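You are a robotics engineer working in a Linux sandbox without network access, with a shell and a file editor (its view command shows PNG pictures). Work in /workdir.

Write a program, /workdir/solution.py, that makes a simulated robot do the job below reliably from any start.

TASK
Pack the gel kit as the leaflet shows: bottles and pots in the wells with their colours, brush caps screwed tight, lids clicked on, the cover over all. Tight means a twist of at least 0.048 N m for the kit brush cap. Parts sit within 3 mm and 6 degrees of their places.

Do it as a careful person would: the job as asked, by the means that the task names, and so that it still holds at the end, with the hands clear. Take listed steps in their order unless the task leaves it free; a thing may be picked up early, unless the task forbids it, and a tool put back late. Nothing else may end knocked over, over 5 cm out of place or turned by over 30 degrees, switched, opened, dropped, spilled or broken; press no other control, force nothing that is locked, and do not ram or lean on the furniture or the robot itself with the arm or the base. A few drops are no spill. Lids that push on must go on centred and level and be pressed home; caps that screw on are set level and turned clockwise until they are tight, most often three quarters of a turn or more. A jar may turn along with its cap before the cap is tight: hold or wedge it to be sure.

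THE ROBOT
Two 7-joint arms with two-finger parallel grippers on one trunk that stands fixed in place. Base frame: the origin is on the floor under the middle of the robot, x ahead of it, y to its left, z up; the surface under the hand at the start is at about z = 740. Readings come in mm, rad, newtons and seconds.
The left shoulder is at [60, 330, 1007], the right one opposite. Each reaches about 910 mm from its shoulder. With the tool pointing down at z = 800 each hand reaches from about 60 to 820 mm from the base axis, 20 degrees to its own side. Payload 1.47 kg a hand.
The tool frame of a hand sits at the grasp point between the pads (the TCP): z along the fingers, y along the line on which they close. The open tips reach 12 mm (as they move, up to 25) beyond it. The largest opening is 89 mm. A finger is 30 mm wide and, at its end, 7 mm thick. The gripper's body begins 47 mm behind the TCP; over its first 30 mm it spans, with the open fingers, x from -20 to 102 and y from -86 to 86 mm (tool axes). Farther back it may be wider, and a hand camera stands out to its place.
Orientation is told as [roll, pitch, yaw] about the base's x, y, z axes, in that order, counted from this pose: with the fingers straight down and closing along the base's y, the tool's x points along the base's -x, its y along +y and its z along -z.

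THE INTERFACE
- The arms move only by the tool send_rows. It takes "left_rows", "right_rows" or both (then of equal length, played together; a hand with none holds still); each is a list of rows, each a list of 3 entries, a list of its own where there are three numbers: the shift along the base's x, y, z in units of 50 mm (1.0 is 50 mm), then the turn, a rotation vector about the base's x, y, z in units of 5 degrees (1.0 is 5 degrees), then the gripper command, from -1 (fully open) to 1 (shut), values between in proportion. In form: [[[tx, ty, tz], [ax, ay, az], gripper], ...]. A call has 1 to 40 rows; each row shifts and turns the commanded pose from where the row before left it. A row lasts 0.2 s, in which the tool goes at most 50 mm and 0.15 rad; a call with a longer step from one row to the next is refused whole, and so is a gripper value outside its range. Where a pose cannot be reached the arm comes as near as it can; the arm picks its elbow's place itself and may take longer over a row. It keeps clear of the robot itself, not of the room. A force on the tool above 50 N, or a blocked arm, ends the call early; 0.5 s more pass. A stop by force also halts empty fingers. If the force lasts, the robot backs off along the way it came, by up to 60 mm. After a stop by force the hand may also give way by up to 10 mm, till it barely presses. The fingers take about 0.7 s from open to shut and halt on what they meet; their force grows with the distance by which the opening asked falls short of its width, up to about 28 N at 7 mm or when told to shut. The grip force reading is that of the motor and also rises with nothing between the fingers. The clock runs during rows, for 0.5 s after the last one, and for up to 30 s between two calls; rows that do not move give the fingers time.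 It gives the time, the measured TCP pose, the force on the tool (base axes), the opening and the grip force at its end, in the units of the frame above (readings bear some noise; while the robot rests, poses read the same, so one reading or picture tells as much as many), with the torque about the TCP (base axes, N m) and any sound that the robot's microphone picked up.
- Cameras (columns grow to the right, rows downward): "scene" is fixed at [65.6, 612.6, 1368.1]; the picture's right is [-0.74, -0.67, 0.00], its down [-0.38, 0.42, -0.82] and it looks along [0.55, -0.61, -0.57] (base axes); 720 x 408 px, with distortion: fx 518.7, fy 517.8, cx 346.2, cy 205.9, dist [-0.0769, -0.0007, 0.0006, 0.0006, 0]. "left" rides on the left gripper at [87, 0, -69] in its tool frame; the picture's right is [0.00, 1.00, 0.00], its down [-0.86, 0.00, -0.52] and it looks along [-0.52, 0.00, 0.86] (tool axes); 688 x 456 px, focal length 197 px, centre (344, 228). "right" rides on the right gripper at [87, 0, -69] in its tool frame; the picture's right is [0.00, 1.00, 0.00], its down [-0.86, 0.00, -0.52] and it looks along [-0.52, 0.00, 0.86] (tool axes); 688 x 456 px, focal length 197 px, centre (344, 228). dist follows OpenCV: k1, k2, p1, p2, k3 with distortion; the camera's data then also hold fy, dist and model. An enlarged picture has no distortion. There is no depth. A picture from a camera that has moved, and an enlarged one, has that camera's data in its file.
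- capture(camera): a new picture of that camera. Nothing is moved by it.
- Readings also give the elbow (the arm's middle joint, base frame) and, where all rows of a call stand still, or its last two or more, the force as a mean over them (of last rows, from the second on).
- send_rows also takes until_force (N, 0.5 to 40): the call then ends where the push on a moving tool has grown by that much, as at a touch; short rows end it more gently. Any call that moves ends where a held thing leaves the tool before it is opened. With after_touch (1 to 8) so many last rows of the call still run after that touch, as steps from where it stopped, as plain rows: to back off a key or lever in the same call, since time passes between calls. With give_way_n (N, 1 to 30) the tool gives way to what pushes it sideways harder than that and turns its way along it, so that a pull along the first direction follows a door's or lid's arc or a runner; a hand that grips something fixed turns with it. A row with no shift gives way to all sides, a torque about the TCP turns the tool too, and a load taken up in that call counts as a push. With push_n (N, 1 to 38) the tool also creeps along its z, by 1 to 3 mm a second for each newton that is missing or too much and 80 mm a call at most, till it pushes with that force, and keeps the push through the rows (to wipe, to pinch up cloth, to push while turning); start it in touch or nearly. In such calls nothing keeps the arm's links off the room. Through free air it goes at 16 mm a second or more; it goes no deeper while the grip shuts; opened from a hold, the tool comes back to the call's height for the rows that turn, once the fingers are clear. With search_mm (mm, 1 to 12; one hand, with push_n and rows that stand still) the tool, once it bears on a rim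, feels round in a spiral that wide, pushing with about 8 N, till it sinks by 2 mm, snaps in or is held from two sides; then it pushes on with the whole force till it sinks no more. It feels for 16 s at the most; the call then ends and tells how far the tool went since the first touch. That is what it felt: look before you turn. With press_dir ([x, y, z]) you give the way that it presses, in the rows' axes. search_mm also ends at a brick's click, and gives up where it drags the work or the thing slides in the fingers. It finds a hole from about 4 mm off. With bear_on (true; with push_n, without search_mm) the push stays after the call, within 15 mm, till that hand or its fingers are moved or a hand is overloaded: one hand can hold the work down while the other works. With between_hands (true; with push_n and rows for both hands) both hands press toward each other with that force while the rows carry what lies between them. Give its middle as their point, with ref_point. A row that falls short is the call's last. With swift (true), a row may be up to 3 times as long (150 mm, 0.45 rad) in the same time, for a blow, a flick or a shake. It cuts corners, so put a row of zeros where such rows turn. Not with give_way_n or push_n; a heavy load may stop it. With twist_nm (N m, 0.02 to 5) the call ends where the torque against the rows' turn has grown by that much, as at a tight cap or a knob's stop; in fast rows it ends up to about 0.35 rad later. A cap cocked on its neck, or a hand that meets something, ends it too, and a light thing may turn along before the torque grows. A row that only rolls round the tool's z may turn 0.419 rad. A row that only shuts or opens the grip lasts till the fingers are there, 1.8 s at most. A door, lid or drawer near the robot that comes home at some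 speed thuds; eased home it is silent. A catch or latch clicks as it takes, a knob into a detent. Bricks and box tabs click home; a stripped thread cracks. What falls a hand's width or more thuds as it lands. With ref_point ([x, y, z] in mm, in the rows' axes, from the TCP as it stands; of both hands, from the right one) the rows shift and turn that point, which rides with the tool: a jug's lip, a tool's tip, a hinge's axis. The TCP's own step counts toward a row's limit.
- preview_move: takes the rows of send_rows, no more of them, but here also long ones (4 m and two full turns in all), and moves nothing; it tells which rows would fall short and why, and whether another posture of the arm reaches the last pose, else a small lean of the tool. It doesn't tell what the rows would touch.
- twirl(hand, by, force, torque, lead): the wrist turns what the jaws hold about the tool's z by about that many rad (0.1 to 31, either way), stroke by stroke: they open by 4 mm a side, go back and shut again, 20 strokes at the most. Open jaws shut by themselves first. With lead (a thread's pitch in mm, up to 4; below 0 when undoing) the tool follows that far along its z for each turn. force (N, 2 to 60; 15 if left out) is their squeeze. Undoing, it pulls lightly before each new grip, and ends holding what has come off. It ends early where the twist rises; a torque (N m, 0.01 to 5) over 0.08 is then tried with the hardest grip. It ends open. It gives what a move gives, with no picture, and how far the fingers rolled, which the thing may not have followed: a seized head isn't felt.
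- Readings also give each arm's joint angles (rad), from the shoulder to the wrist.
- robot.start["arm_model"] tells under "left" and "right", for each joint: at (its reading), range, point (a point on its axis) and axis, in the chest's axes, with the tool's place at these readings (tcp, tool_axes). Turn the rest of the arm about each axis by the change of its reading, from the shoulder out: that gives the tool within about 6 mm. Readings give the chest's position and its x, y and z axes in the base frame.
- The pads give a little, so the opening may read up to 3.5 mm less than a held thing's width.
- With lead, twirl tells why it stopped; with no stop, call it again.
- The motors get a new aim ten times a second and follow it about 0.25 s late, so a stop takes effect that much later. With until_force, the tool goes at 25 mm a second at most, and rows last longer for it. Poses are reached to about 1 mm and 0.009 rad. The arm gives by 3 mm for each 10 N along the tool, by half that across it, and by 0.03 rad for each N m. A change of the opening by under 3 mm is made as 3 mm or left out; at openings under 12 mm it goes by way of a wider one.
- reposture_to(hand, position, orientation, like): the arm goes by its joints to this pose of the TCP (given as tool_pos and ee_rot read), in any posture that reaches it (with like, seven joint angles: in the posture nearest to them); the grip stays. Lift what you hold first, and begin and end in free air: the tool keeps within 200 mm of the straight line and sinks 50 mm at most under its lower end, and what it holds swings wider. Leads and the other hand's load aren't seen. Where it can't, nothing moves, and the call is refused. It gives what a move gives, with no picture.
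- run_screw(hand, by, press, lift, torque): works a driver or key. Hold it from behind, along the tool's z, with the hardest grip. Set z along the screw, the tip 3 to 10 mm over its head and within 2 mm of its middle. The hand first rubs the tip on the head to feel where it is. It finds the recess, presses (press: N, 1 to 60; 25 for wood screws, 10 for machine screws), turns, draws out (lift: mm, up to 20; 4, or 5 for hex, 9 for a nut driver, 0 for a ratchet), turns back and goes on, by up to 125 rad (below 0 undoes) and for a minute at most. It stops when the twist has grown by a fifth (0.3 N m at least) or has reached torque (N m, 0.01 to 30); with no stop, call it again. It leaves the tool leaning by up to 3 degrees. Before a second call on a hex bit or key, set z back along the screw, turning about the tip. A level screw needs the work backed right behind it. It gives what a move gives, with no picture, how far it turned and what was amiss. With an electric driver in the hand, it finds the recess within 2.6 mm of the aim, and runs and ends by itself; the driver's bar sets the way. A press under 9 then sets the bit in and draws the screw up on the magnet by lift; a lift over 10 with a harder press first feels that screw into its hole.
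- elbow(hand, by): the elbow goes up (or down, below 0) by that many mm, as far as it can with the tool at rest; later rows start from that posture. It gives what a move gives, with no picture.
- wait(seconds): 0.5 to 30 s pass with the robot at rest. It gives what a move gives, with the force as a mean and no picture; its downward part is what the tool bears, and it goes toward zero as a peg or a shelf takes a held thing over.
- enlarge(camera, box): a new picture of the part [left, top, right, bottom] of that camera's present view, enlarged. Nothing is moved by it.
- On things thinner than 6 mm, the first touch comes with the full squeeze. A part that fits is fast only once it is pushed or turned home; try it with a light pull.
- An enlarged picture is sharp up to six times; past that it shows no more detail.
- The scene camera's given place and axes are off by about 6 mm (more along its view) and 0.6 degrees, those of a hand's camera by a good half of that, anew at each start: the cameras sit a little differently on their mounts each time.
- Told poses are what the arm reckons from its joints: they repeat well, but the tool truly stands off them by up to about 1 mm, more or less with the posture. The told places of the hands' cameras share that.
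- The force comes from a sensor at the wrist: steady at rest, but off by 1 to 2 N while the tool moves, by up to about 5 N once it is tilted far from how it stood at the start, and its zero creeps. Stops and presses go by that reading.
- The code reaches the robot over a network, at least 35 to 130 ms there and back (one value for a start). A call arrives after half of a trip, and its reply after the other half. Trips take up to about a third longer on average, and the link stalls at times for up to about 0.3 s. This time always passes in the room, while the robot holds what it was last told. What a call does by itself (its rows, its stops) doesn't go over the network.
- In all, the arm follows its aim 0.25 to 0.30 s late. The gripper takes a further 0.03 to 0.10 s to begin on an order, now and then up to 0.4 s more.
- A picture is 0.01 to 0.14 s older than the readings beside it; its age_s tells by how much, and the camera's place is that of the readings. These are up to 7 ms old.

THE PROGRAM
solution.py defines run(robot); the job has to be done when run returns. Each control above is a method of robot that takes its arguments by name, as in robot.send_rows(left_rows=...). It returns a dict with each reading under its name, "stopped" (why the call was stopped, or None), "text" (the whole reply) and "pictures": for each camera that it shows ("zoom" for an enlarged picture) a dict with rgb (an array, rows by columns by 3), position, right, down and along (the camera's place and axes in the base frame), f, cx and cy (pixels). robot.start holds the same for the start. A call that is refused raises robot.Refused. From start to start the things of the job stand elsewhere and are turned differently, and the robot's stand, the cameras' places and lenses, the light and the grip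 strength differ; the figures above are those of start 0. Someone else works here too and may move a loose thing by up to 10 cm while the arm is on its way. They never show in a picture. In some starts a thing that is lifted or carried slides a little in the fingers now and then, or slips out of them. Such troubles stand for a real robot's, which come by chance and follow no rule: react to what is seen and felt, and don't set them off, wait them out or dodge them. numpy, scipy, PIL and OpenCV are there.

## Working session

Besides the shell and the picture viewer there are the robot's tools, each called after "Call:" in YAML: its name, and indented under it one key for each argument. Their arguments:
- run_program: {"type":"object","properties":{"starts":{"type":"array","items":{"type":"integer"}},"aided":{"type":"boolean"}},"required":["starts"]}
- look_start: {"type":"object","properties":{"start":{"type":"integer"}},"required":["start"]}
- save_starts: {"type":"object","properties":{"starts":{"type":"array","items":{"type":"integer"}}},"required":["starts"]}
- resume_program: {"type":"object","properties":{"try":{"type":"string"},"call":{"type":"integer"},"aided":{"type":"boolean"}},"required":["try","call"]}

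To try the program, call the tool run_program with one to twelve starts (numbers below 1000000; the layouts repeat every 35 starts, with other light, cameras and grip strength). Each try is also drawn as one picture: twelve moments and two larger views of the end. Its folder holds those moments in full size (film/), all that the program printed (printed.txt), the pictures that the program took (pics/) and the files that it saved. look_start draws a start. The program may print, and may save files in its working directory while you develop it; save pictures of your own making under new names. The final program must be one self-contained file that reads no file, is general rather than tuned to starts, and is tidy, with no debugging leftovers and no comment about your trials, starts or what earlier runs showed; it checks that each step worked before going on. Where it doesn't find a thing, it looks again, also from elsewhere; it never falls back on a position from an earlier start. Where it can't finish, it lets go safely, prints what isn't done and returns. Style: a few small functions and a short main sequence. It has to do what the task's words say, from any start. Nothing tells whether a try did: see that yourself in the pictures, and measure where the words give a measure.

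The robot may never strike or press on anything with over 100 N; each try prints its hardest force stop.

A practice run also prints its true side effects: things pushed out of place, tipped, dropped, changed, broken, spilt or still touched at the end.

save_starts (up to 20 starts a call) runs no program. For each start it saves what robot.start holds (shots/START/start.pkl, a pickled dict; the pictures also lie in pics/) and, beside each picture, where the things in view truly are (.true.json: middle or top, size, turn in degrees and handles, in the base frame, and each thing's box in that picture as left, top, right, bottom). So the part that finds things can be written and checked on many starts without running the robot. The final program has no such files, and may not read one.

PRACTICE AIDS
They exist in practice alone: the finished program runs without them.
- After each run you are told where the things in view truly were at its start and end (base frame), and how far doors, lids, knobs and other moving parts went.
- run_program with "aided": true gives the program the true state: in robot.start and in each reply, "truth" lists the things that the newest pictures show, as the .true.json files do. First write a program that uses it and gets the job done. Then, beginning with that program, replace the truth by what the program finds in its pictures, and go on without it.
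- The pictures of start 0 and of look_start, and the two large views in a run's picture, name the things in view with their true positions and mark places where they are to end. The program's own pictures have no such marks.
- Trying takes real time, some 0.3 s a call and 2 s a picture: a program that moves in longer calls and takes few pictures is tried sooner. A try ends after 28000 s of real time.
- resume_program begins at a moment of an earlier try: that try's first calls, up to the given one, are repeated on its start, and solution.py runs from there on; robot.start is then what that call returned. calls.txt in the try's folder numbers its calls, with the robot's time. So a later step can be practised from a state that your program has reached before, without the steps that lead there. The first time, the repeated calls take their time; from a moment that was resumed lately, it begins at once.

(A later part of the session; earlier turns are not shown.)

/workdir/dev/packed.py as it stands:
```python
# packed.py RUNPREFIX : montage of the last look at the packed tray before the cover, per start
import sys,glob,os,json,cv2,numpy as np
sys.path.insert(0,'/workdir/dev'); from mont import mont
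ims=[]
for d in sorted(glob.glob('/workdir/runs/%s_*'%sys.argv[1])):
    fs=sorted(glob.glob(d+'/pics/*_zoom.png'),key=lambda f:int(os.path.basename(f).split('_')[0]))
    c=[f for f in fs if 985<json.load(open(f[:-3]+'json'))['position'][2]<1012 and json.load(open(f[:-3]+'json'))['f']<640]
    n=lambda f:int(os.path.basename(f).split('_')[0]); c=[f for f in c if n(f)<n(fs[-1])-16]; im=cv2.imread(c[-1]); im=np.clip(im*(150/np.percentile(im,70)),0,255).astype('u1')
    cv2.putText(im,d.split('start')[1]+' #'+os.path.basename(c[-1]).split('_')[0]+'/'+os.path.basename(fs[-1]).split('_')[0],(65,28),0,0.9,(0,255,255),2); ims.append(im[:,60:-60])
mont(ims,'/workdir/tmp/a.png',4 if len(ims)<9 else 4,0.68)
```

View /workdir/tmp/a.png

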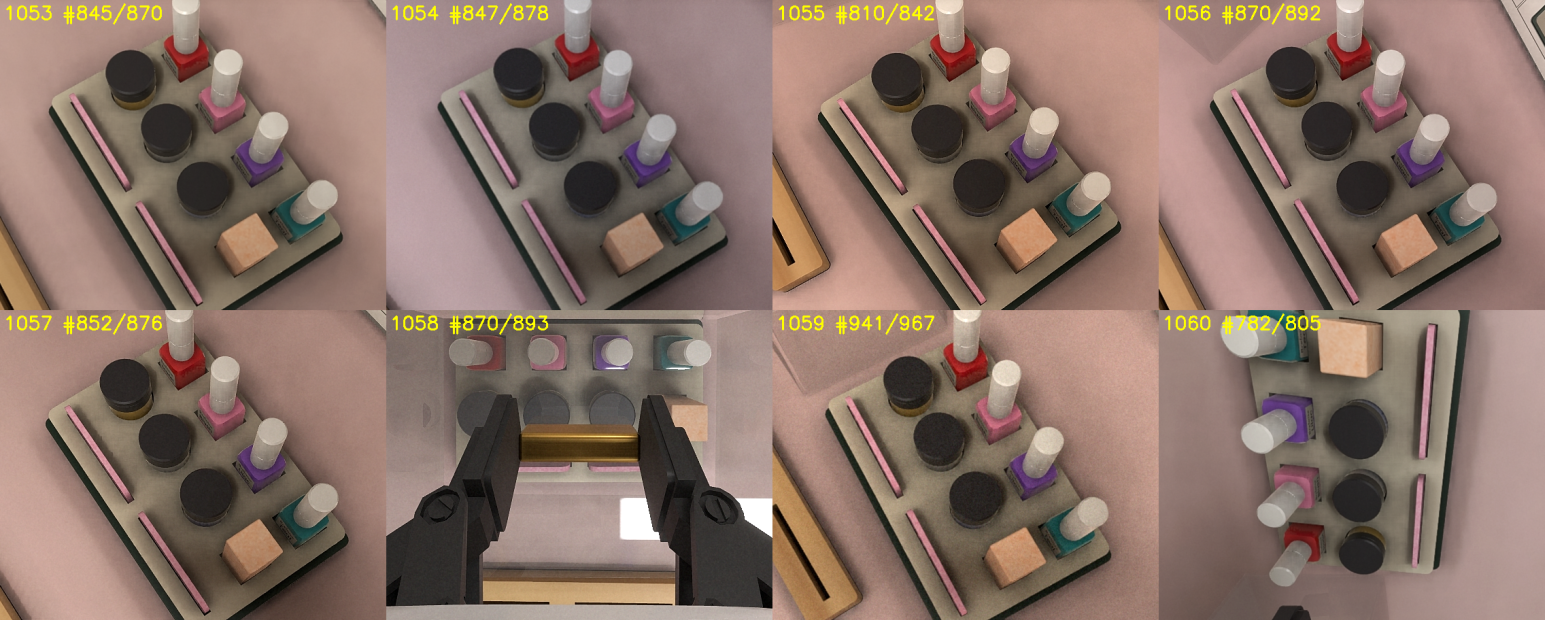

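Call:
run_program:
  starts: [1061,1062,1063,1064,1065,1066,1067,1068,1069,1070,1071]

```text
start 1061: the program ran to its end; ended at 1237 s after 776 calls; force stops 0; side effects: none; picture: runs/045_start1061/film.png
truly, at the start (base frame, mm): red kit bottle middle [717.0, 168.0, 760.0], turned -153.0 degrees; pink kit bottle middle [370.0, 357.0, 760.0], turned -4.0 degrees; purple kit bottle middle [515.0, 598.0, 760.0], turned 49.0 degrees; teal kit bottle middle [696.0, 260.0, 760.0], turned -105.0 degrees; gold glitter pot middle [498.0, -187.0, 755.0], turned -167.0 degrees; silver glitter pot middle [473.0, 72.0, 755.0], turned -177.0 degrees; blue glitter pot middle [538.0, -282.0, 755.0], turned -118.0 degrees; buffing block middle [446.0, -34.0, 768.0], turned 54.0 degrees; mini emery board middle [460.0, 284.0, 757.0], turned -105.0 degrees; mini emery board middle [432.0, 184.0, 757.0], turned -105.0 degrees; clear kit cover middle [666.0, 475.0, 786.0], turned -72.0 degrees; kit brush cap middle [427.0, -168.0, 749.0], turned -101.0 degrees; kit brush cap middle [579.0, -103.0, 749.0], turned 158.0 degrees; kit brush cap middle [735.0, -137.0, 749.0], turned 160.0 degrees; kit brush cap middle [474.0, -296.0, 749.0], turned 111.0 degrees; pot lid middle [421.0, -107.0, 745.0], turned 164.0 degrees
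truly, at the end (base frame, mm): red kit bottle middle [621.0, 171.0, 772.0], turned -90.0 degrees; pink kit bottle middle [621.0, 124.0, 772.0], turned -90.0 degrees; purple kit bottle middle [620.0, 75.0, 772.0], turned -90.0 degrees; teal kit bottle middle [620.0, 28.0, 772.0], turned -90.0 degrees; gold glitter pot middle [574.0, 172.0, 767.0], turned -138.0 degrees; silver glitter pot middle [574.0, 124.0, 767.0], turned -148.0 degrees; blue glitter pot middle [575.0, 76.0, 767.0], turned -120.0 degrees; buffing block middle [574.0, 28.0, 779.0], turned 90.0 degrees; mini emery board middle [533.0, 147.0, 765.0], turned 90.0 degrees; mini emery board middle [533.0, 53.0, 765.0], turned -90.0 degrees; clear kit cover middle [580.0, 100.0, 798.0], turned -91.0 degrees; kit brush cap middle [621.0, 171.0, 787.0], turned -155.0 degrees; kit brush cap middle [621.0, 124.0, 787.0], turned 17.0 degrees; kit brush cap middle [620.0, 28.0, 787.0], turned 50.0 degrees; kit brush cap middle [620.0, 75.0, 787.0], turned 29.0 degrees; pot lid middle [574.0, 124.0, 781.0], turned 164.0 degrees
purple bottle: the fingers did not close on the part
The kit is packed.

start 1062: the program ran to its end; ended at 1275 s after 763 calls; force stops 0; side effects: none; picture: runs/045_start1062/film.png
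truly, at the start (base frame, mm): red kit bottle middle [618.0, 413.0, 760.0], turned -155.0 degrees; pink kit bottle middle [448.0, 90.0, 760.0], turned -125.0 degrees; purple kit bottle middle [486.0, -237.0, 760.0], turned -89.0 degrees; teal kit bottle middle [630.0, 110.0, 760.0], turned 172.0 degrees; gold glitter pot middle [831.0, -375.0, 755.0], turned -14.0 degrees; silver glitter pot middle [764.0, -341.0, 755.0], turned 98.0 degrees; blue glitter pot middle [475.0, -11.0, 755.0], turned -74.0 degrees; buffing block middle [452.0, -461.0, 768.0], turned -172.0 degrees; mini emery board middle [384.0, 0.0, 757.0], turned -80.0 degrees; mini emery board middle [401.0, -102.0, 757.0], turned -80.0 degrees; clear kit cover middle [698.0, 271.0, 786.0], turned -176.0 degrees; kit brush cap middle [553.0, -392.0, 749.0], turned 145.0 degrees; kit brush cap middle [538.0, -270.0, 749.0], turned 175.0 degrees; kit brush cap middle [764.0, -256.0, 749.0], turned 4.0 degrees; kit brush cap middle [762.0, -445.0, 749.0], turned -18.0 degrees; pot lid middle [593.0, -310.0, 745.0], turned -21.0 degrees
truly, at the end (base frame, mm): red kit bottle middle [620.0, 22.0, 772.0], turned -90.0 degrees; pink kit bottle middle [620.0, -26.0, 772.0], turned -90.0 degrees; purple kit bottle middle [620.0, -74.0, 772.0], turned -90.0 degrees; teal kit bottle middle [620.0, -122.0, 772.0], turned -90.0 degrees; gold glitter pot middle [574.0, 22.0, 767.0], turned 3.0 degrees; silver glitter pot middle [575.0, -26.0, 767.0], turned 98.0 degrees; blue glitter pot middle [575.0, -74.0, 767.0], turned -105.0 degrees; buffing block middle [574.0, -123.0, 779.0], turned -180.0 degrees; mini emery board middle [533.0, -4.0, 765.0], turned -90.0 degrees; mini emery board middle [533.0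, -98.0, 765.0], turned -90.0 degrees; clear kit cover middle [581.0, -50.0, 798.0], turned 90.0 degrees; kit brush cap middle [620.0, 22.0, 787.0], turned 52.0 degrees; kit brush cap middle [620.0, -26.0, 787.0], turned 25.0 degrees; kit brush cap middle [620.0, -122.0, 787.0], turned 35.0 degrees; kit brush cap middle [620.0, -74.0, 787.0], turned -8.0 degrees; pot lid middle [575.0, -26.0, 781.0], turned 23.0 degrees
cover: the part slipped out of the fingers
The kit is packed.

start 1063: the program ran to its end; ended at 1272 s after 768 calls; force stops 0; side effects: none; picture: runs/045_start1063/film.png
truly, at the start (base frame, mm): red kit bottle middle [603.0, 274.0, 760.0], turned 72.0 degrees; pink kit bottle middle [595.0, 220.0, 760.0], turned -137.0 degrees; purple kit bottle middle [625.0, -162.0, 760.0], turned 97.0 degrees; teal kit bottle middle [584.0, 418.0, 760.0], turned 124.0 degrees; gold glitter pot middle [566.0, -242.0, 755.0], turned -171.0 degrees; silver glitter pot middle [630.0, -373.0, 755.0], turned 61.0 degrees; blue glitter pot middle [790.0, 54.0, 755.0], turned -148.0 degrees; buffing block middle [440.0, -213.0, 768.0], turned -98.0 degrees; mini emery board middle [459.0, 123.0, 757.0], turned -82.0 degrees; mini emery board middle [473.0, 20.0, 757.0], turned -82.0 degrees; clear kit cover middle [734.0, 233.0, 786.0], turned 82.0 degrees; kit brush cap middle [839.0, -318.0, 749.0], turned -40.0 degrees; kit brush cap middle [678.0, -166.0, 749.0], turned -103.0 degrees; kit brush cap middle [754.0, -55.0, 749.0], turned 87.0 degrees; kit brush cap middle [486.0, -89.0, 749.0], turned 144.0 degrees; pot lid middle [571.0, -433.0, 745.0], turned 177.0 degrees
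truly, at the end (base frame, mm): red kit bottle middle [670.0, 72.0, 772.0], turned -90.0 degrees; pink kit bottle middle [671.0, 24.0, 772.0], turned -90.0 degrees; purple kit bottle middle [671.0, -24.0, 772.0], turned -90.0 degrees; teal kit bottle middle [671.0, -72.0, 772.0], turned -90.0 degrees; gold glitter pot middle [624.0, 72.0, 767.0], turned -173.0 degrees; silver glitter pot middle [624.0, 24.0, 767.0], turned 61.0 degrees; blue glitter pot middle [625.0, -24.0, 767.0], turned -131.0 degrees; buffing block middle [625.0, -72.0, 779.0], turned -90.0 degrees; mini emery board middle [583.0, -47.0, 765.0], turned -90.0 degrees; mini emery board middle [583.0, 47.0, 765.0], turned -90.0 degrees; clear kit cover middle [631.0, 0.0, 798.0], turned 90.0 degrees; kit brush cap middle [671.0, 24.0, 787.0], turned 84.0 degrees; kit brush cap middle [670.0, 72.0, 787.0], turned 51.0 degrees; kit brush cap middle [671.0, -24.0, 787.0], turned 133.0 degrees; kit brush cap middle [671.0, -72.0, 787.0], turned 127.0 degrees; pot lid middle [624.0, 24.0, 781.0], turned -121.0 degrees
The kit is packed.

start 1064: the program ran to its end; ended at 1223 s after 744 calls; force stops 0; side effects: none; picture: runs/045_start1064/film.png
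truly, at the start (base frame, mm): red kit bottle middle [523.0, 394.0, 760.0], turned -8.0 degrees; pink kit bottle middle [390.0, 359.0, 760.0], turned -61.0 degrees; purple kit bottle middle [511.0, 219.0, 760.0], turned 159.0 degrees; teal kit bottle middle [366.0, 249.0, 760.0], turned -73.0 degrees; gold glitter pot middle [513.0, -245.0, 755.0], turned -154.0 degrees; silver glitter pot middle [719.0, 13.0, 755.0], turned -173.0 degrees; blue glitter pot middle [570.0, -149.0, 755.0], turned -39.0 degrees; buffing block middle [504.0, -92.0, 768.0], turned 143.0 degrees; mini emery board middle [440.0, 139.0, 757.0], turned -95.0 degrees; mini emery board middle [430.0, 35.0, 757.0], turned -95.0 degrees; clear kit cover middle [633.0, 320.0, 786.0], turned -85.0 degrees; kit brush cap middle [718.0, -102.0, 749.0], turned 174.0 degrees; kit brush cap middle [706.0, 111.0, 749.0], turned 136.0 degrees; kit brush cap middle [443.0, -193.0, 749.0], turned 107.0 degrees; kit brush cap middle [411.0, -395.0, 749.0], turned 148.0 degrees; pot lid middle [512.0, -378.0, 745.0], turned -58.0 degrees
truly, at the end (base frame, mm): red kit bottle middle [621.0, 121.0, 772.0], turned -90.0 degrees; pink kit bottle middle [621.0, 73.0, 772.0], turned -90.0 degrees; purple kit bottle middle [620.0, 25.0, 772.0], turned -90.0 degrees; teal kit bottle middle [620.0, -23.0, 772.0], turned -90.0 degrees; gold glitter pot middle [574.0, 122.0, 767.0], turned -156.0 degrees; silver glitter pot middle [574.0, 74.0, 767.0], turned -157.0 degrees; blue glitter pot middle [575.0, 25.0, 767.0], turned -52.0 degrees; buffing block middle [575.0, -23.0, 779.0], turned 89.0 degrees; mini emery board middle [533.0, 3.0, 765.0], turned -90.0 degrees; mini emery board middle [533.0, 97.0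, 765.0], turned -90.0 degrees; clear kit cover middle [580.0, 50.0, 798.0], turned -90.0 degrees; kit brush cap middle [620.0, 25.0, 787.0], turned 43.0 degrees; kit brush cap middle [620.0, -23.0, 787.0], turned 24.0 degrees; kit brush cap middle [621.0, 73.0, 787.0], turned 95.0 degrees; kit brush cap middle [621.0, 121.0, 787.0], turned 48.0 degrees; pot lid middle [575.0, 25.0, 781.0], turned -11.0 degrees
The kit is packed.

start 1065: the program ran to its end; ended at 1268 s after 802 calls; force stops 0; side effects: none; picture: runs/045_start1065/film.png
truly, at the start (base frame, mm): red kit bottle middle [522.0, 260.0, 760.0], turned -3.0 degrees; pink kit bottle middle [494.0, 152.0, 760.0], turned 6.0 degrees; purple kit bottle middle [639.0, 379.0, 760.0], turned 129.0 degrees; teal kit bottle middle [421.0, 151.0, 760.0], turned -60.0 degrees; gold glitter pot middle [522.0, -311.0, 755.0], turned 62.0 degrees; silver glitter pot middle [539.0, -441.0, 755.0], turned -123.0 degrees; blue glitter pot middle [544.0, -198.0, 755.0], turned -110.0 degrees; buffing block middle [360.0, -166.0, 768.0], turned 126.0 degrees; mini emery board middle [440.0, 22.0, 757.0], turned -94.0 degrees; mini emery board middle [432.0, -81.0, 757.0], turned -94.0 degrees; clear kit cover middle [659.0, 228.0, 786.0], turned 74.0 degrees; kit brush cap middle [856.0, -366.0, 749.0], turned 55.0 degrees; kit brush cap middle [583.0, -258.0, 749.0], turned -113.0 degrees; kit brush cap middle [417.0, -302.0, 749.0], turned 84.0 degrees; kit brush cap middle [476.0, -487.0, 749.0], turned -159.0 degrees; pot lid middle [467.0, -184.0, 745.0], turned -53.0 degrees
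truly, at the end (base frame, mm): red kit bottle middle [620.0, 22.0, 772.0], turned -90.0 degrees; pink kit bottle middle [621.0, -26.0, 772.0], turned -90.0 degrees; purple kit bottle middle [620.0, -74.0, 772.0], turned -90.0 degrees; teal kit bottle middle [620.0, -122.0, 772.0], turned -90.0 degrees; gold glitter pot middle [575.0, 22.0, 767.0], turned 75.0 degrees; silver glitter pot middle [575.0, -26.0, 767.0], turned -104.0 degrees; blue glitter pot middle [575.0, -74.0, 767.0], turned -125.0 degrees; buffing block middle [574.0, -122.0, 779.0], turned 90.0 degrees; mini emery board middle [532.0, -96.0, 765.0], turned -90.0 degrees; mini emery board middle [532.0, -2.0, 765.0], turned -90.0 degrees; clear kit cover middle [581.0, -50.0, 798.0], turned -90.0 degrees; kit brush cap middle [620.0, -122.0, 787.0], turned 36.0 degrees; kit brush cap middle [620.0, -74.0, 787.0], turned 105.0 degrees; kit brush cap middle [620.0, 22.0, 787.0], turned 45.0 degrees; kit brush cap middle [621.0, -26.0, 787.0], turned 21.0 degrees; pot lid middle [575.0, -26.0, 781.0], turned -29.0 degrees
purple bottle: the part slipped out of the fingers
The kit is packed.

start 1066: the program ran to its end; ended at 1186 s after 698 calls; force stops 0; side effects: none; picture: runs/045_start1066/film.png
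truly, at the start (base frame, mm): red kit bottle middle [381.0, -43.0, 760.0], turned -45.0 degrees; pink kit bottle middle [480.0, 452.0, 760.0], turned -77.0 degrees; purple kit bottle middle [515.0, 140.0, 760.0], turned -66.0 degrees; teal kit bottle middle [400.0, 163.0, 760.0], turned 154.0 degrees; gold glitter pot middle [477.0, -275.0, 755.0], turned 99.0 degrees; silver glitter pot middle [846.0, -278.0, 755.0], turned 159.0 degrees; blue glitter pot middle [510.0, -385.0, 755.0], turned 113.0 degrees; buffing block middle [399.0, -298.0, 768.0], turned 165.0 degrees; mini emery board middle [449.0, 17.0, 757.0], turned -84.0 degrees; mini emery board middle [460.0, -87.0, 757.0], turned -84.0 degrees; clear kit cover middle [656.0, 241.0, 786.0], turned 81.0 degrees; kit brush cap middle [763.0, -2.0, 749.0], turned 3.0 degrees; kit brush cap middle [701.0, 5.0, 749.0], turned 156.0 degrees; kit brush cap middle [505.0, -332.0, 749.0], turned -55.0 degrees; kit brush cap middle [576.0, -286.0, 749.0], turned -160.0 degrees; pot lid middle [384.0, -146.0, 745.0], turned 76.0 degrees
truly, at the end (base frame, mm): red kit bottle middle [621.0, 72.0, 772.0], turned -90.0 degrees; pink kit bottle middle [621.0, 24.0, 772.0], turned -91.0 degrees; purple kit bottle middle [621.0, -24.0, 772.0], turned -90.0 degrees; teal kit bottle middle [621.0, -72.0, 772.0], turned -91.0 degrees; gold glitter pot middle [574.0, 73.0, 767.0], turned 97.0 degrees; silver glitter pot middle [574.0, 25.0, 767.0], turned 127.0 degrees; blue glitter pot middle [574.0, -24.0, 767.0], turned 112.0 degrees; buffing block middle [574.0, -72.0, 779.0], turned -180.0 degrees; mini emery board middle [533.0, 47.0, 765.0], turned -90.0 degrees; mini emery board middle [533.0, -47.0,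 765.0], turned -90.0 degrees; clear kit cover middle [580.0, -1.0, 798.0], turned -90.0 degrees; kit brush cap middle [621.0, -72.0, 787.0], turned 65.0 degrees; kit brush cap middle [621.0, -24.0, 787.0], turned 23.0 degrees; kit brush cap middle [621.0, 24.0, 787.0], turned 95.0 degrees; kit brush cap middle [621.0, 72.0, 787.0], turned 98.0 degrees; pot lid middle [574.0, 73.0, 781.0], turned 43.0 degrees
The kit is packed.

start 1067: the program ran to its end; ended at 1045 s after 690 calls; force stops 0; side effects: none; picture: runs/045_start1067/film.png
truly, at the start (base frame, mm): red kit bottle middle [450.0, 367.0, 760.0], turned -119.0 degrees; pink kit bottle middle [495.0, 51.0, 760.0], turned -94.0 degrees; purple kit bottle middle [314.0, -141.0, 760.0], turned -163.0 degrees; teal kit bottle middle [266.0, 196.0, 760.0], turned -70.0 degrees; gold glitter pot middle [549.0, -221.0, 755.0], turned -173.0 degrees; silver glitter pot middle [337.0, -516.0, 755.0], turned 53.0 degrees; blue glitter pot middle [585.0, -114.0, 755.0], turned 154.0 degrees; buffing block middle [211.0, -209.0, 768.0], turned 36.0 degrees; mini emery board middle [254.0, 47.0, 757.0], turned -62.0 degrees; mini emery board middle [302.0, -45.0, 757.0], turned -62.0 degrees; clear kit cover middle [482.0, 214.0, 786.0], turned -87.0 degrees; kit brush cap middle [623.0, -363.0, 749.0], turned -127.0 degrees; kit brush cap middle [718.0, -394.0, 749.0], turned -45.0 degrees; kit brush cap middle [531.0, -517.0, 749.0], turned -63.0 degrees; kit brush cap middle [281.0, -264.0, 749.0], turned 174.0 degrees; pot lid middle [376.0, -340.0, 745.0], turned 133.0 degrees
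truly, at the end (base frame, mm): red kit bottle middle [470.0, -28.0, 772.0], turned -91.0 degrees; pink kit bottle middle [470.0, -76.0, 772.0], turned -90.0 degrees; purple kit bottle middle [470.0, -125.0, 772.0], turned -90.0 degrees; teal kit bottle middle [470.0, -173.0, 772.0], turned -90.0 degrees; gold glitter pot middle [425.0, -27.0, 767.0], turned -169.0 degrees; silver glitter pot middle [424.0, -76.0, 767.0], turned 87.0 degrees; blue glitter pot middle [423.0, -125.0, 767.0], turned 109.0 degrees; buffing block middle [425.0, -172.0, 779.0], turned 0.0 degrees; mini emery board middle [383.0, -54.0, 765.0], turned -90.0 degrees; mini emery board middle [383.0, -146.0, 765.0], turned -90.0 degrees; clear kit cover middle [429.0, -100.0, 798.0], turned -90.0 degrees; kit brush cap middle [470.0, -173.0, 787.0], turned 66.0 degrees; kit brush cap middle [470.0, -76.0, 787.0], turned -175.0 degrees; kit brush cap middle [470.0, -28.0, 787.0], turned 22.0 degrees; kit brush cap middle [470.0, -125.0, 787.0], turned 69.0 degrees; pot lid middle [425.0, -27.0, 781.0], turned 135.0 degrees
The kit is packed.

start 1068: the program ran to its end; ended at 1137 s after 737 calls; force stops 0; side effects: none; picture: runs/045_start1068/film.png
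truly, at the start (base frame, mm): red kit bottle middle [415.0, 165.0, 760.0], turned -153.0 degrees; pink kit bottle middle [452.0, 320.0, 760.0], turned -156.0 degrees; purple kit bottle middle [510.0, 502.0, 760.0], turned 122.0 degrees; teal kit bottle middle [340.0, 197.0, 760.0], turned -10.0 degrees; gold glitter pot middle [410.0, 75.0, 755.0], turned 1.0 degrees; silver glitter pot middle [716.0, -236.0, 755.0], turned 51.0 degrees; blue glitter pot middle [429.0, -222.0, 755.0], turned 42.0 degrees; buffing block middle [647.0, 88.0, 768.0], turned 122.0 degrees; mini emery board middle [335.0, 73.0, 757.0], turned -97.0 degrees; mini emery board middle [323.0, -31.0, 757.0], turned -97.0 degrees; clear kit cover middle [575.0, 331.0, 786.0], turned -89.0 degrees; kit brush cap middle [682.0, 205.0, 749.0], turned -180.0 degrees; kit brush cap middle [406.0, -104.0, 749.0], turned 168.0 degrees; kit brush cap middle [542.0, -82.0, 749.0], turned -93.0 degrees; kit brush cap middle [512.0, -207.0, 749.0], turned -21.0 degrees; pot lid middle [353.0, -277.0, 745.0], turned -142.0 degrees
truly, at the end (base frame, mm): red kit bottle middle [571.0, 172.0, 772.0], turned -90.0 degrees; pink kit bottle middle [571.0, 124.0, 772.0], turned -90.0 degrees; purple kit bottle middle [571.0, 76.0, 772.0], turned -91.0 degrees; teal kit bottle middle [570.0, 28.0, 772.0], turned -90.0 degrees; gold glitter pot middle [525.0, 172.0, 767.0], turned -15.0 degrees; silver glitter pot middle [526.0, 123.0, 767.0], turned 34.0 degrees; blue glitter pot middle [525.0, 76.0, 767.0], turned 27.0 degrees; buffing block middle [525.0, 28.0, 779.0], turned 180.0 degrees; mini emery board middle [482.0, 147.0, 765.0], turned -90.0 degrees; mini emery board middle [482.0, 54.0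, 765.0], turned -90.0 degrees; clear kit cover middle [530.0, 100.0, 798.0], turned -90.0 degrees; kit brush cap middle [570.0, 28.0, 787.0], turned 64.0 degrees; kit brush cap middle [571.0, 124.0, 787.0], turned 54.0 degrees; kit brush cap middle [571.0, 172.0, 787.0], turned 109.0 degrees; kit brush cap middle [571.0, 76.0, 787.0], turned 125.0 degrees; pot lid middle [525.0, 76.0, 781.0], turned -110.0 degrees
The kit is packed.

start 1069: the program ran to its end; ended at 1480 s after 914 calls; force stops 0; side effects: none; picture: runs/045_start1069/film.png
truly, at the start (base frame, mm): red kit bottle middle [532.0, 308.0, 760.0], turned 8.0 degrees; pink kit bottle middle [522.0, 152.0, 760.0], turned -152.0 degrees; purple kit bottle middle [481.0, 243.0, 760.0], turned 117.0 degrees; teal kit bottle middle [467.0, 26.0, 760.0], turned 101.0 degrees; gold glitter pot middle [462.0, -450.0, 755.0], turned 157.0 degrees; silver glitter pot middle [526.0, -349.0, 755.0], turned 58.0 degrees; blue glitter pot middle [718.0, -85.0, 755.0], turned -169.0 degrees; buffing block middle [459.0, -97.0, 768.0], turned 2.0 degrees; mini emery board middle [397.0, 117.0, 757.0], turned -99.0 degrees; mini emery board middle [382.0, 14.0, 757.0], turned -99.0 degrees; clear kit cover middle [665.0, 295.0, 786.0], turned -105.0 degrees; kit brush cap middle [455.0, -150.0, 749.0], turned -72.0 degrees; kit brush cap middle [506.0, -265.0, 749.0], turned -150.0 degrees; kit brush cap middle [745.0, -390.0, 749.0], turned -102.0 degrees; kit brush cap middle [430.0, -300.0, 749.0], turned -69.0 degrees; pot lid middle [565.0, -264.0, 745.0], turned 164.0 degrees
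truly, at the end (base frame, mm): red kit bottle middle [621.0, 72.0, 772.0], turned -91.0 degrees; pink kit bottle middle [620.0, 24.0, 772.0], turned -90.0 degrees; purple kit bottle middle [620.0, -24.0, 772.0], turned -90.0 degrees; teal kit bottle middle [620.0, -72.0, 772.0], turned -90.0 degrees; gold glitter pot middle [574.0, 73.0, 767.0], turned -173.0 degrees; silver glitter pot middle [575.0, 23.0, 767.0], turned 58.0 degrees; blue glitter pot middle [574.0, -24.0, 767.0], turned 176.0 degrees; buffing block middle [575.0, -72.0, 779.0], turned 0.0 degrees; mini emery board middle [533.0, -47.0, 765.0], turned -90.0 degrees; mini emery board middle [533.0, 47.0, 765.0], turned -90.0 degrees; clear kit cover middle [580.0, 1.0, 798.0], turned 90.0 degrees; kit brush cap middle [620.0, -72.0, 787.0], turned 32.0 degrees; kit brush cap middle [621.0, 72.0, 787.0], turned 51.0 degrees; kit brush cap middle [620.0, -24.0, 787.0], turned 21.0 degrees; kit brush cap middle [620.0, 24.0, 787.0], turned -20.0 degrees; pot lid middle [575.0, 23.0, 781.0], turned -163.0 degrees
red bottle: the part slipped out of the fingers
red bottle: a part is not where it was seen
The kit is packed.

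start 1070: the program ran to its end; ended at 1124 s after 703 calls; force stops 0; side effects: none; picture: runs/045_start1070/film.png
truly, at the start (base frame, mm): red kit bottle middle [434.0, 321.0, 760.0], turned 52.0 degrees; pink kit bottle middle [574.0, 434.0, 760.0], turned -97.0 degrees; purple kit bottle middle [589.0, 490.0, 760.0], turned -49.0 degrees; teal kit bottle middle [516.0, 287.0, 760.0], turned 171.0 degrees; gold glitter pot middle [605.0, -67.0, 755.0], turned -90.0 degrees; silver glitter pot middle [788.0, -55.0, 755.0], turned 105.0 degrees; blue glitter pot middle [398.0, 154.0, 755.0], turned 65.0 degrees; buffing block middle [738.0, 63.0, 768.0], turned -92.0 degrees; mini emery board middle [511.0, 184.0, 757.0], turned -86.0 degrees; mini emery board middle [518.0, 80.0, 757.0], turned -86.0 degrees; clear kit cover middle [687.0, 333.0, 786.0], turned 100.0 degrees; kit brush cap middle [568.0, -123.0, 749.0], turned -49.0 degrees; kit brush cap middle [646.0, -209.0, 749.0], turned -76.0 degrees; kit brush cap middle [526.0, -24.0, 749.0], turned -107.0 degrees; kit brush cap middle [636.0, -360.0, 749.0], turned -161.0 degrees; pot lid middle [436.0, 34.0, 745.0], turned 48.0 degrees
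truly, at the end (base frame, mm): red kit bottle middle [671.0, 171.0, 772.0], turned -90.0 degrees; pink kit bottle middle [670.0, 123.0, 772.0], turned -90.0 degrees; purple kit bottle middle [671.0, 76.0, 772.0], turned -90.0 degrees; teal kit bottle middle [670.0, 27.0, 772.0], turned -90.0 degrees; gold glitter pot middle [625.0, 172.0, 767.0], turned -48.0 degrees; silver glitter pot middle [624.0, 124.0, 767.0], turned 86.0 degrees; blue glitter pot middle [625.0, 76.0, 767.0], turned 93.0 degrees; buffing block middle [625.0, 28.0, 779.0], turned -91.0 degrees; mini emery board middle [582.0, 52.0, 765.0], turned -90.0 degrees; mini emery board middle [583.0, 146.0, 765.0], turned -90.0 degrees; clear kit cover middle [631.0, 99.0, 798.0], turned 89.0 degrees; kit brush cap middle [670.0, 123.0, 787.0], turned 1.0 degrees; kit brush cap middle [671.0, 76.0, 787.0], turned 79.0 degrees; kit brush cap middle [671.0, 171.0, 787.0], turned 53.0 degrees; kit brush cap middle [670.0, 27.0, 787.0], turned 53.0 degrees; pot lid middle [625.0, 172.0, 781.0], turned 79.0 degrees
The kit is packed.

start 1071: the program ran to its end; ended at 1096 s after 667 calls; force stops 0; side effects: none; picture: runs/045_start1071/film.png
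truly, at the start (base frame, mm): red kit bottle middle [351.0, 115.0, 760.0], turned 38.0 degrees; pink kit bottle middle [423.0, 404.0, 760.0], turned 25.0 degrees; purple kit bottle middle [455.0, 184.0, 760.0], turned 168.0 degrees; teal kit bottle middle [514.0, 234.0, 760.0], turned 135.0 degrees; gold glitter pot middle [745.0, -339.0, 755.0], turned 10.0 degrees; silver glitter pot middle [382.0, -208.0, 755.0], turned -158.0 degrees; blue glitter pot middle [736.0, -195.0, 755.0], turned 178.0 degrees; buffing block middle [368.0, 20.0, 768.0], turned 179.0 degrees; mini emery board middle [451.0, 63.0, 757.0], turned -101.0 degrees; mini emery board middle [430.0, -39.0, 757.0], turned -101.0 degrees; clear kit cover middle [647.0, 237.0, 786.0], turned -70.0 degrees; kit brush cap middle [592.0, -228.0, 749.0], turned 173.0 degrees; kit brush cap middle [750.0, -58.0, 749.0], turned 4.0 degrees; kit brush cap middle [517.0, -303.0, 749.0], turned -107.0 degrees; kit brush cap middle [702.0, -121.0, 749.0], turned 171.0 degrees; pot lid middle [472.0, -464.0, 745.0], turned 73.0 degrees
truly, at the end (base frame, mm): red kit bottle middle [621.0, 22.0, 772.0], turned -91.0 degrees; pink kit bottle middle [621.0, -26.0, 772.0], turned -90.0 degrees; purple kit bottle middle [620.0, -74.0, 772.0], turned -90.0 degrees; teal kit bottle middle [621.0, -122.0, 772.0], turned -90.0 degrees; gold glitter pot middle [575.0, 22.0, 767.0], turned 25.0 degrees; silver glitter pot middle [574.0, -26.0, 767.0], turned -173.0 degrees; blue glitter pot middle [574.0, -74.0, 767.0], turned 133.0 degrees; buffing block middle [574.0, -122.0, 779.0], turned 90.0 degrees; mini emery board middle [533.0, -98.0, 765.0], turned -90.0 degrees; mini emery board middle [533.0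, -3.0, 765.0], turned -90.0 degrees; clear kit cover middle [580.0, -50.0, 798.0], turned -90.0 degrees; kit brush cap middle [620.0, -74.0, 787.0], turned 47.0 degrees; kit brush cap middle [621.0, -122.0, 787.0], turned 23.0 degrees; kit brush cap middle [621.0, 22.0, 787.0], turned 76.0 degrees; kit brush cap middle [621.0, -26.0, 787.0], turned 36.0 degrees; pot lid middle [574.0, -26.0, 781.0], turned 133.0 degrees
The kit is packed.
```

```bash
cd /workdir; python dev/packed.py 045; cmp solution.py runs/045_start1071/solution.py && echo same; cat runs/04[2345]_*/printed.txt | sed 's/^[^:]*: //' | sort | uniq -c; echo "tries with slips: $(grep -l slipped runs/04[2345]_*/printed.txt | wc -l)"; grep -nE "open\(|truth|pickle|start [0-9]|trial" solution.py
```

```text
same
     35 The kit is packed.
      4 a part is not where it was seen
      3 the arm can't get there
      6 the fingers did not close on the part
      1 the lid was turned over and has to be found again
     15 the part slipped out of the fingers
tries with slips: 10
497:        def misses(trial):
498:            return np.concatenate([((view.pixels(apply(place(view, trial), points)) - hits) * normal).sum(1)
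```

View /workdir/tmp/a.png

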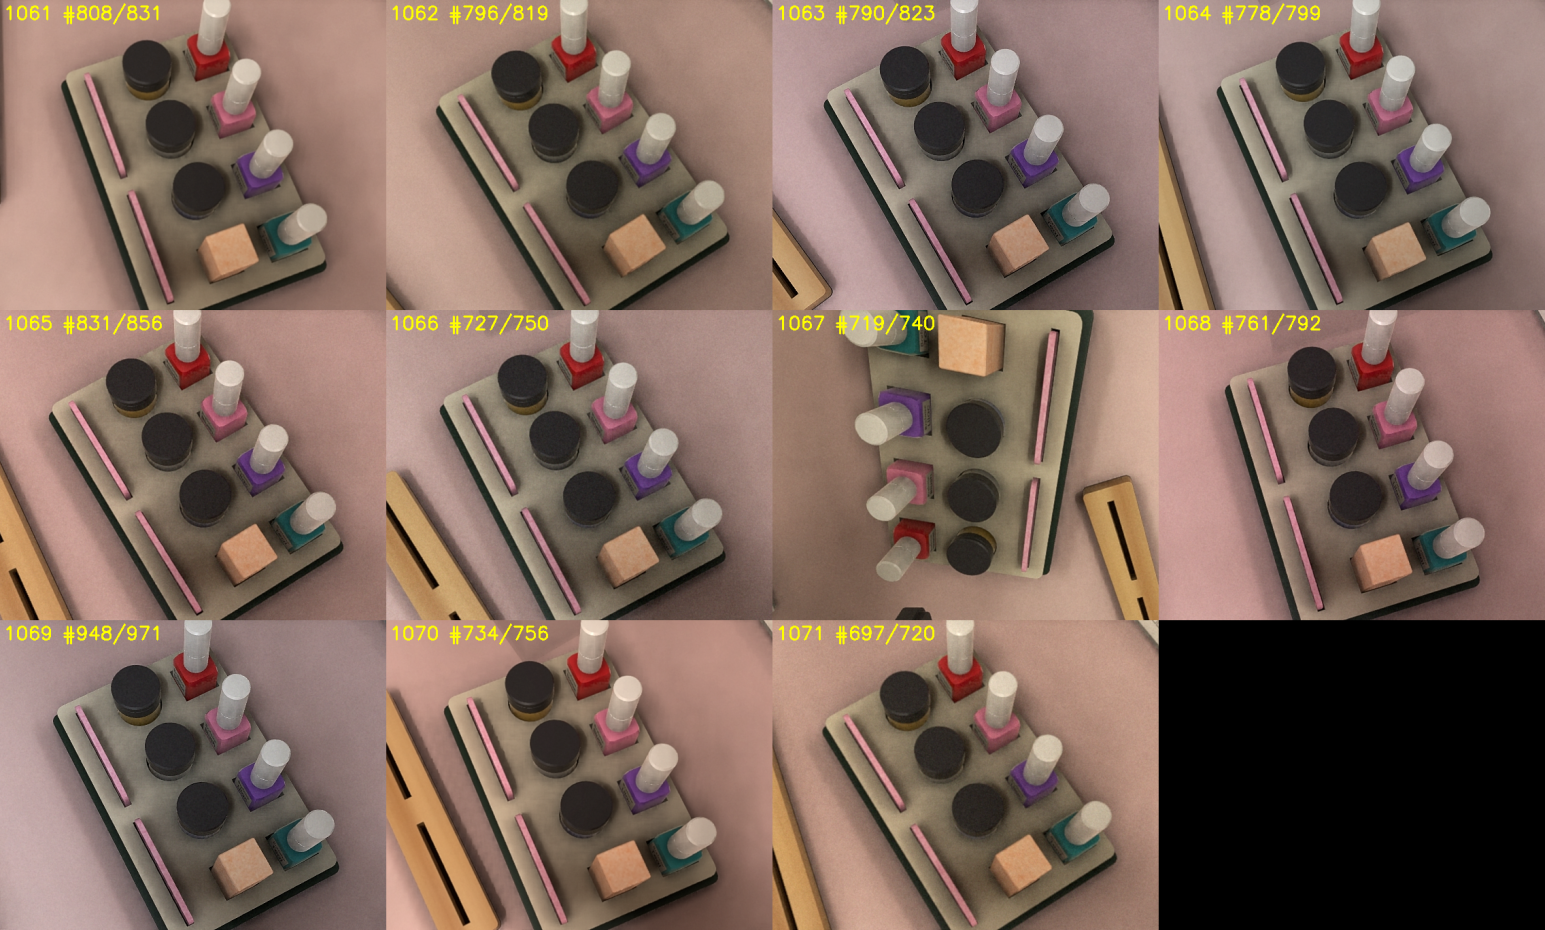

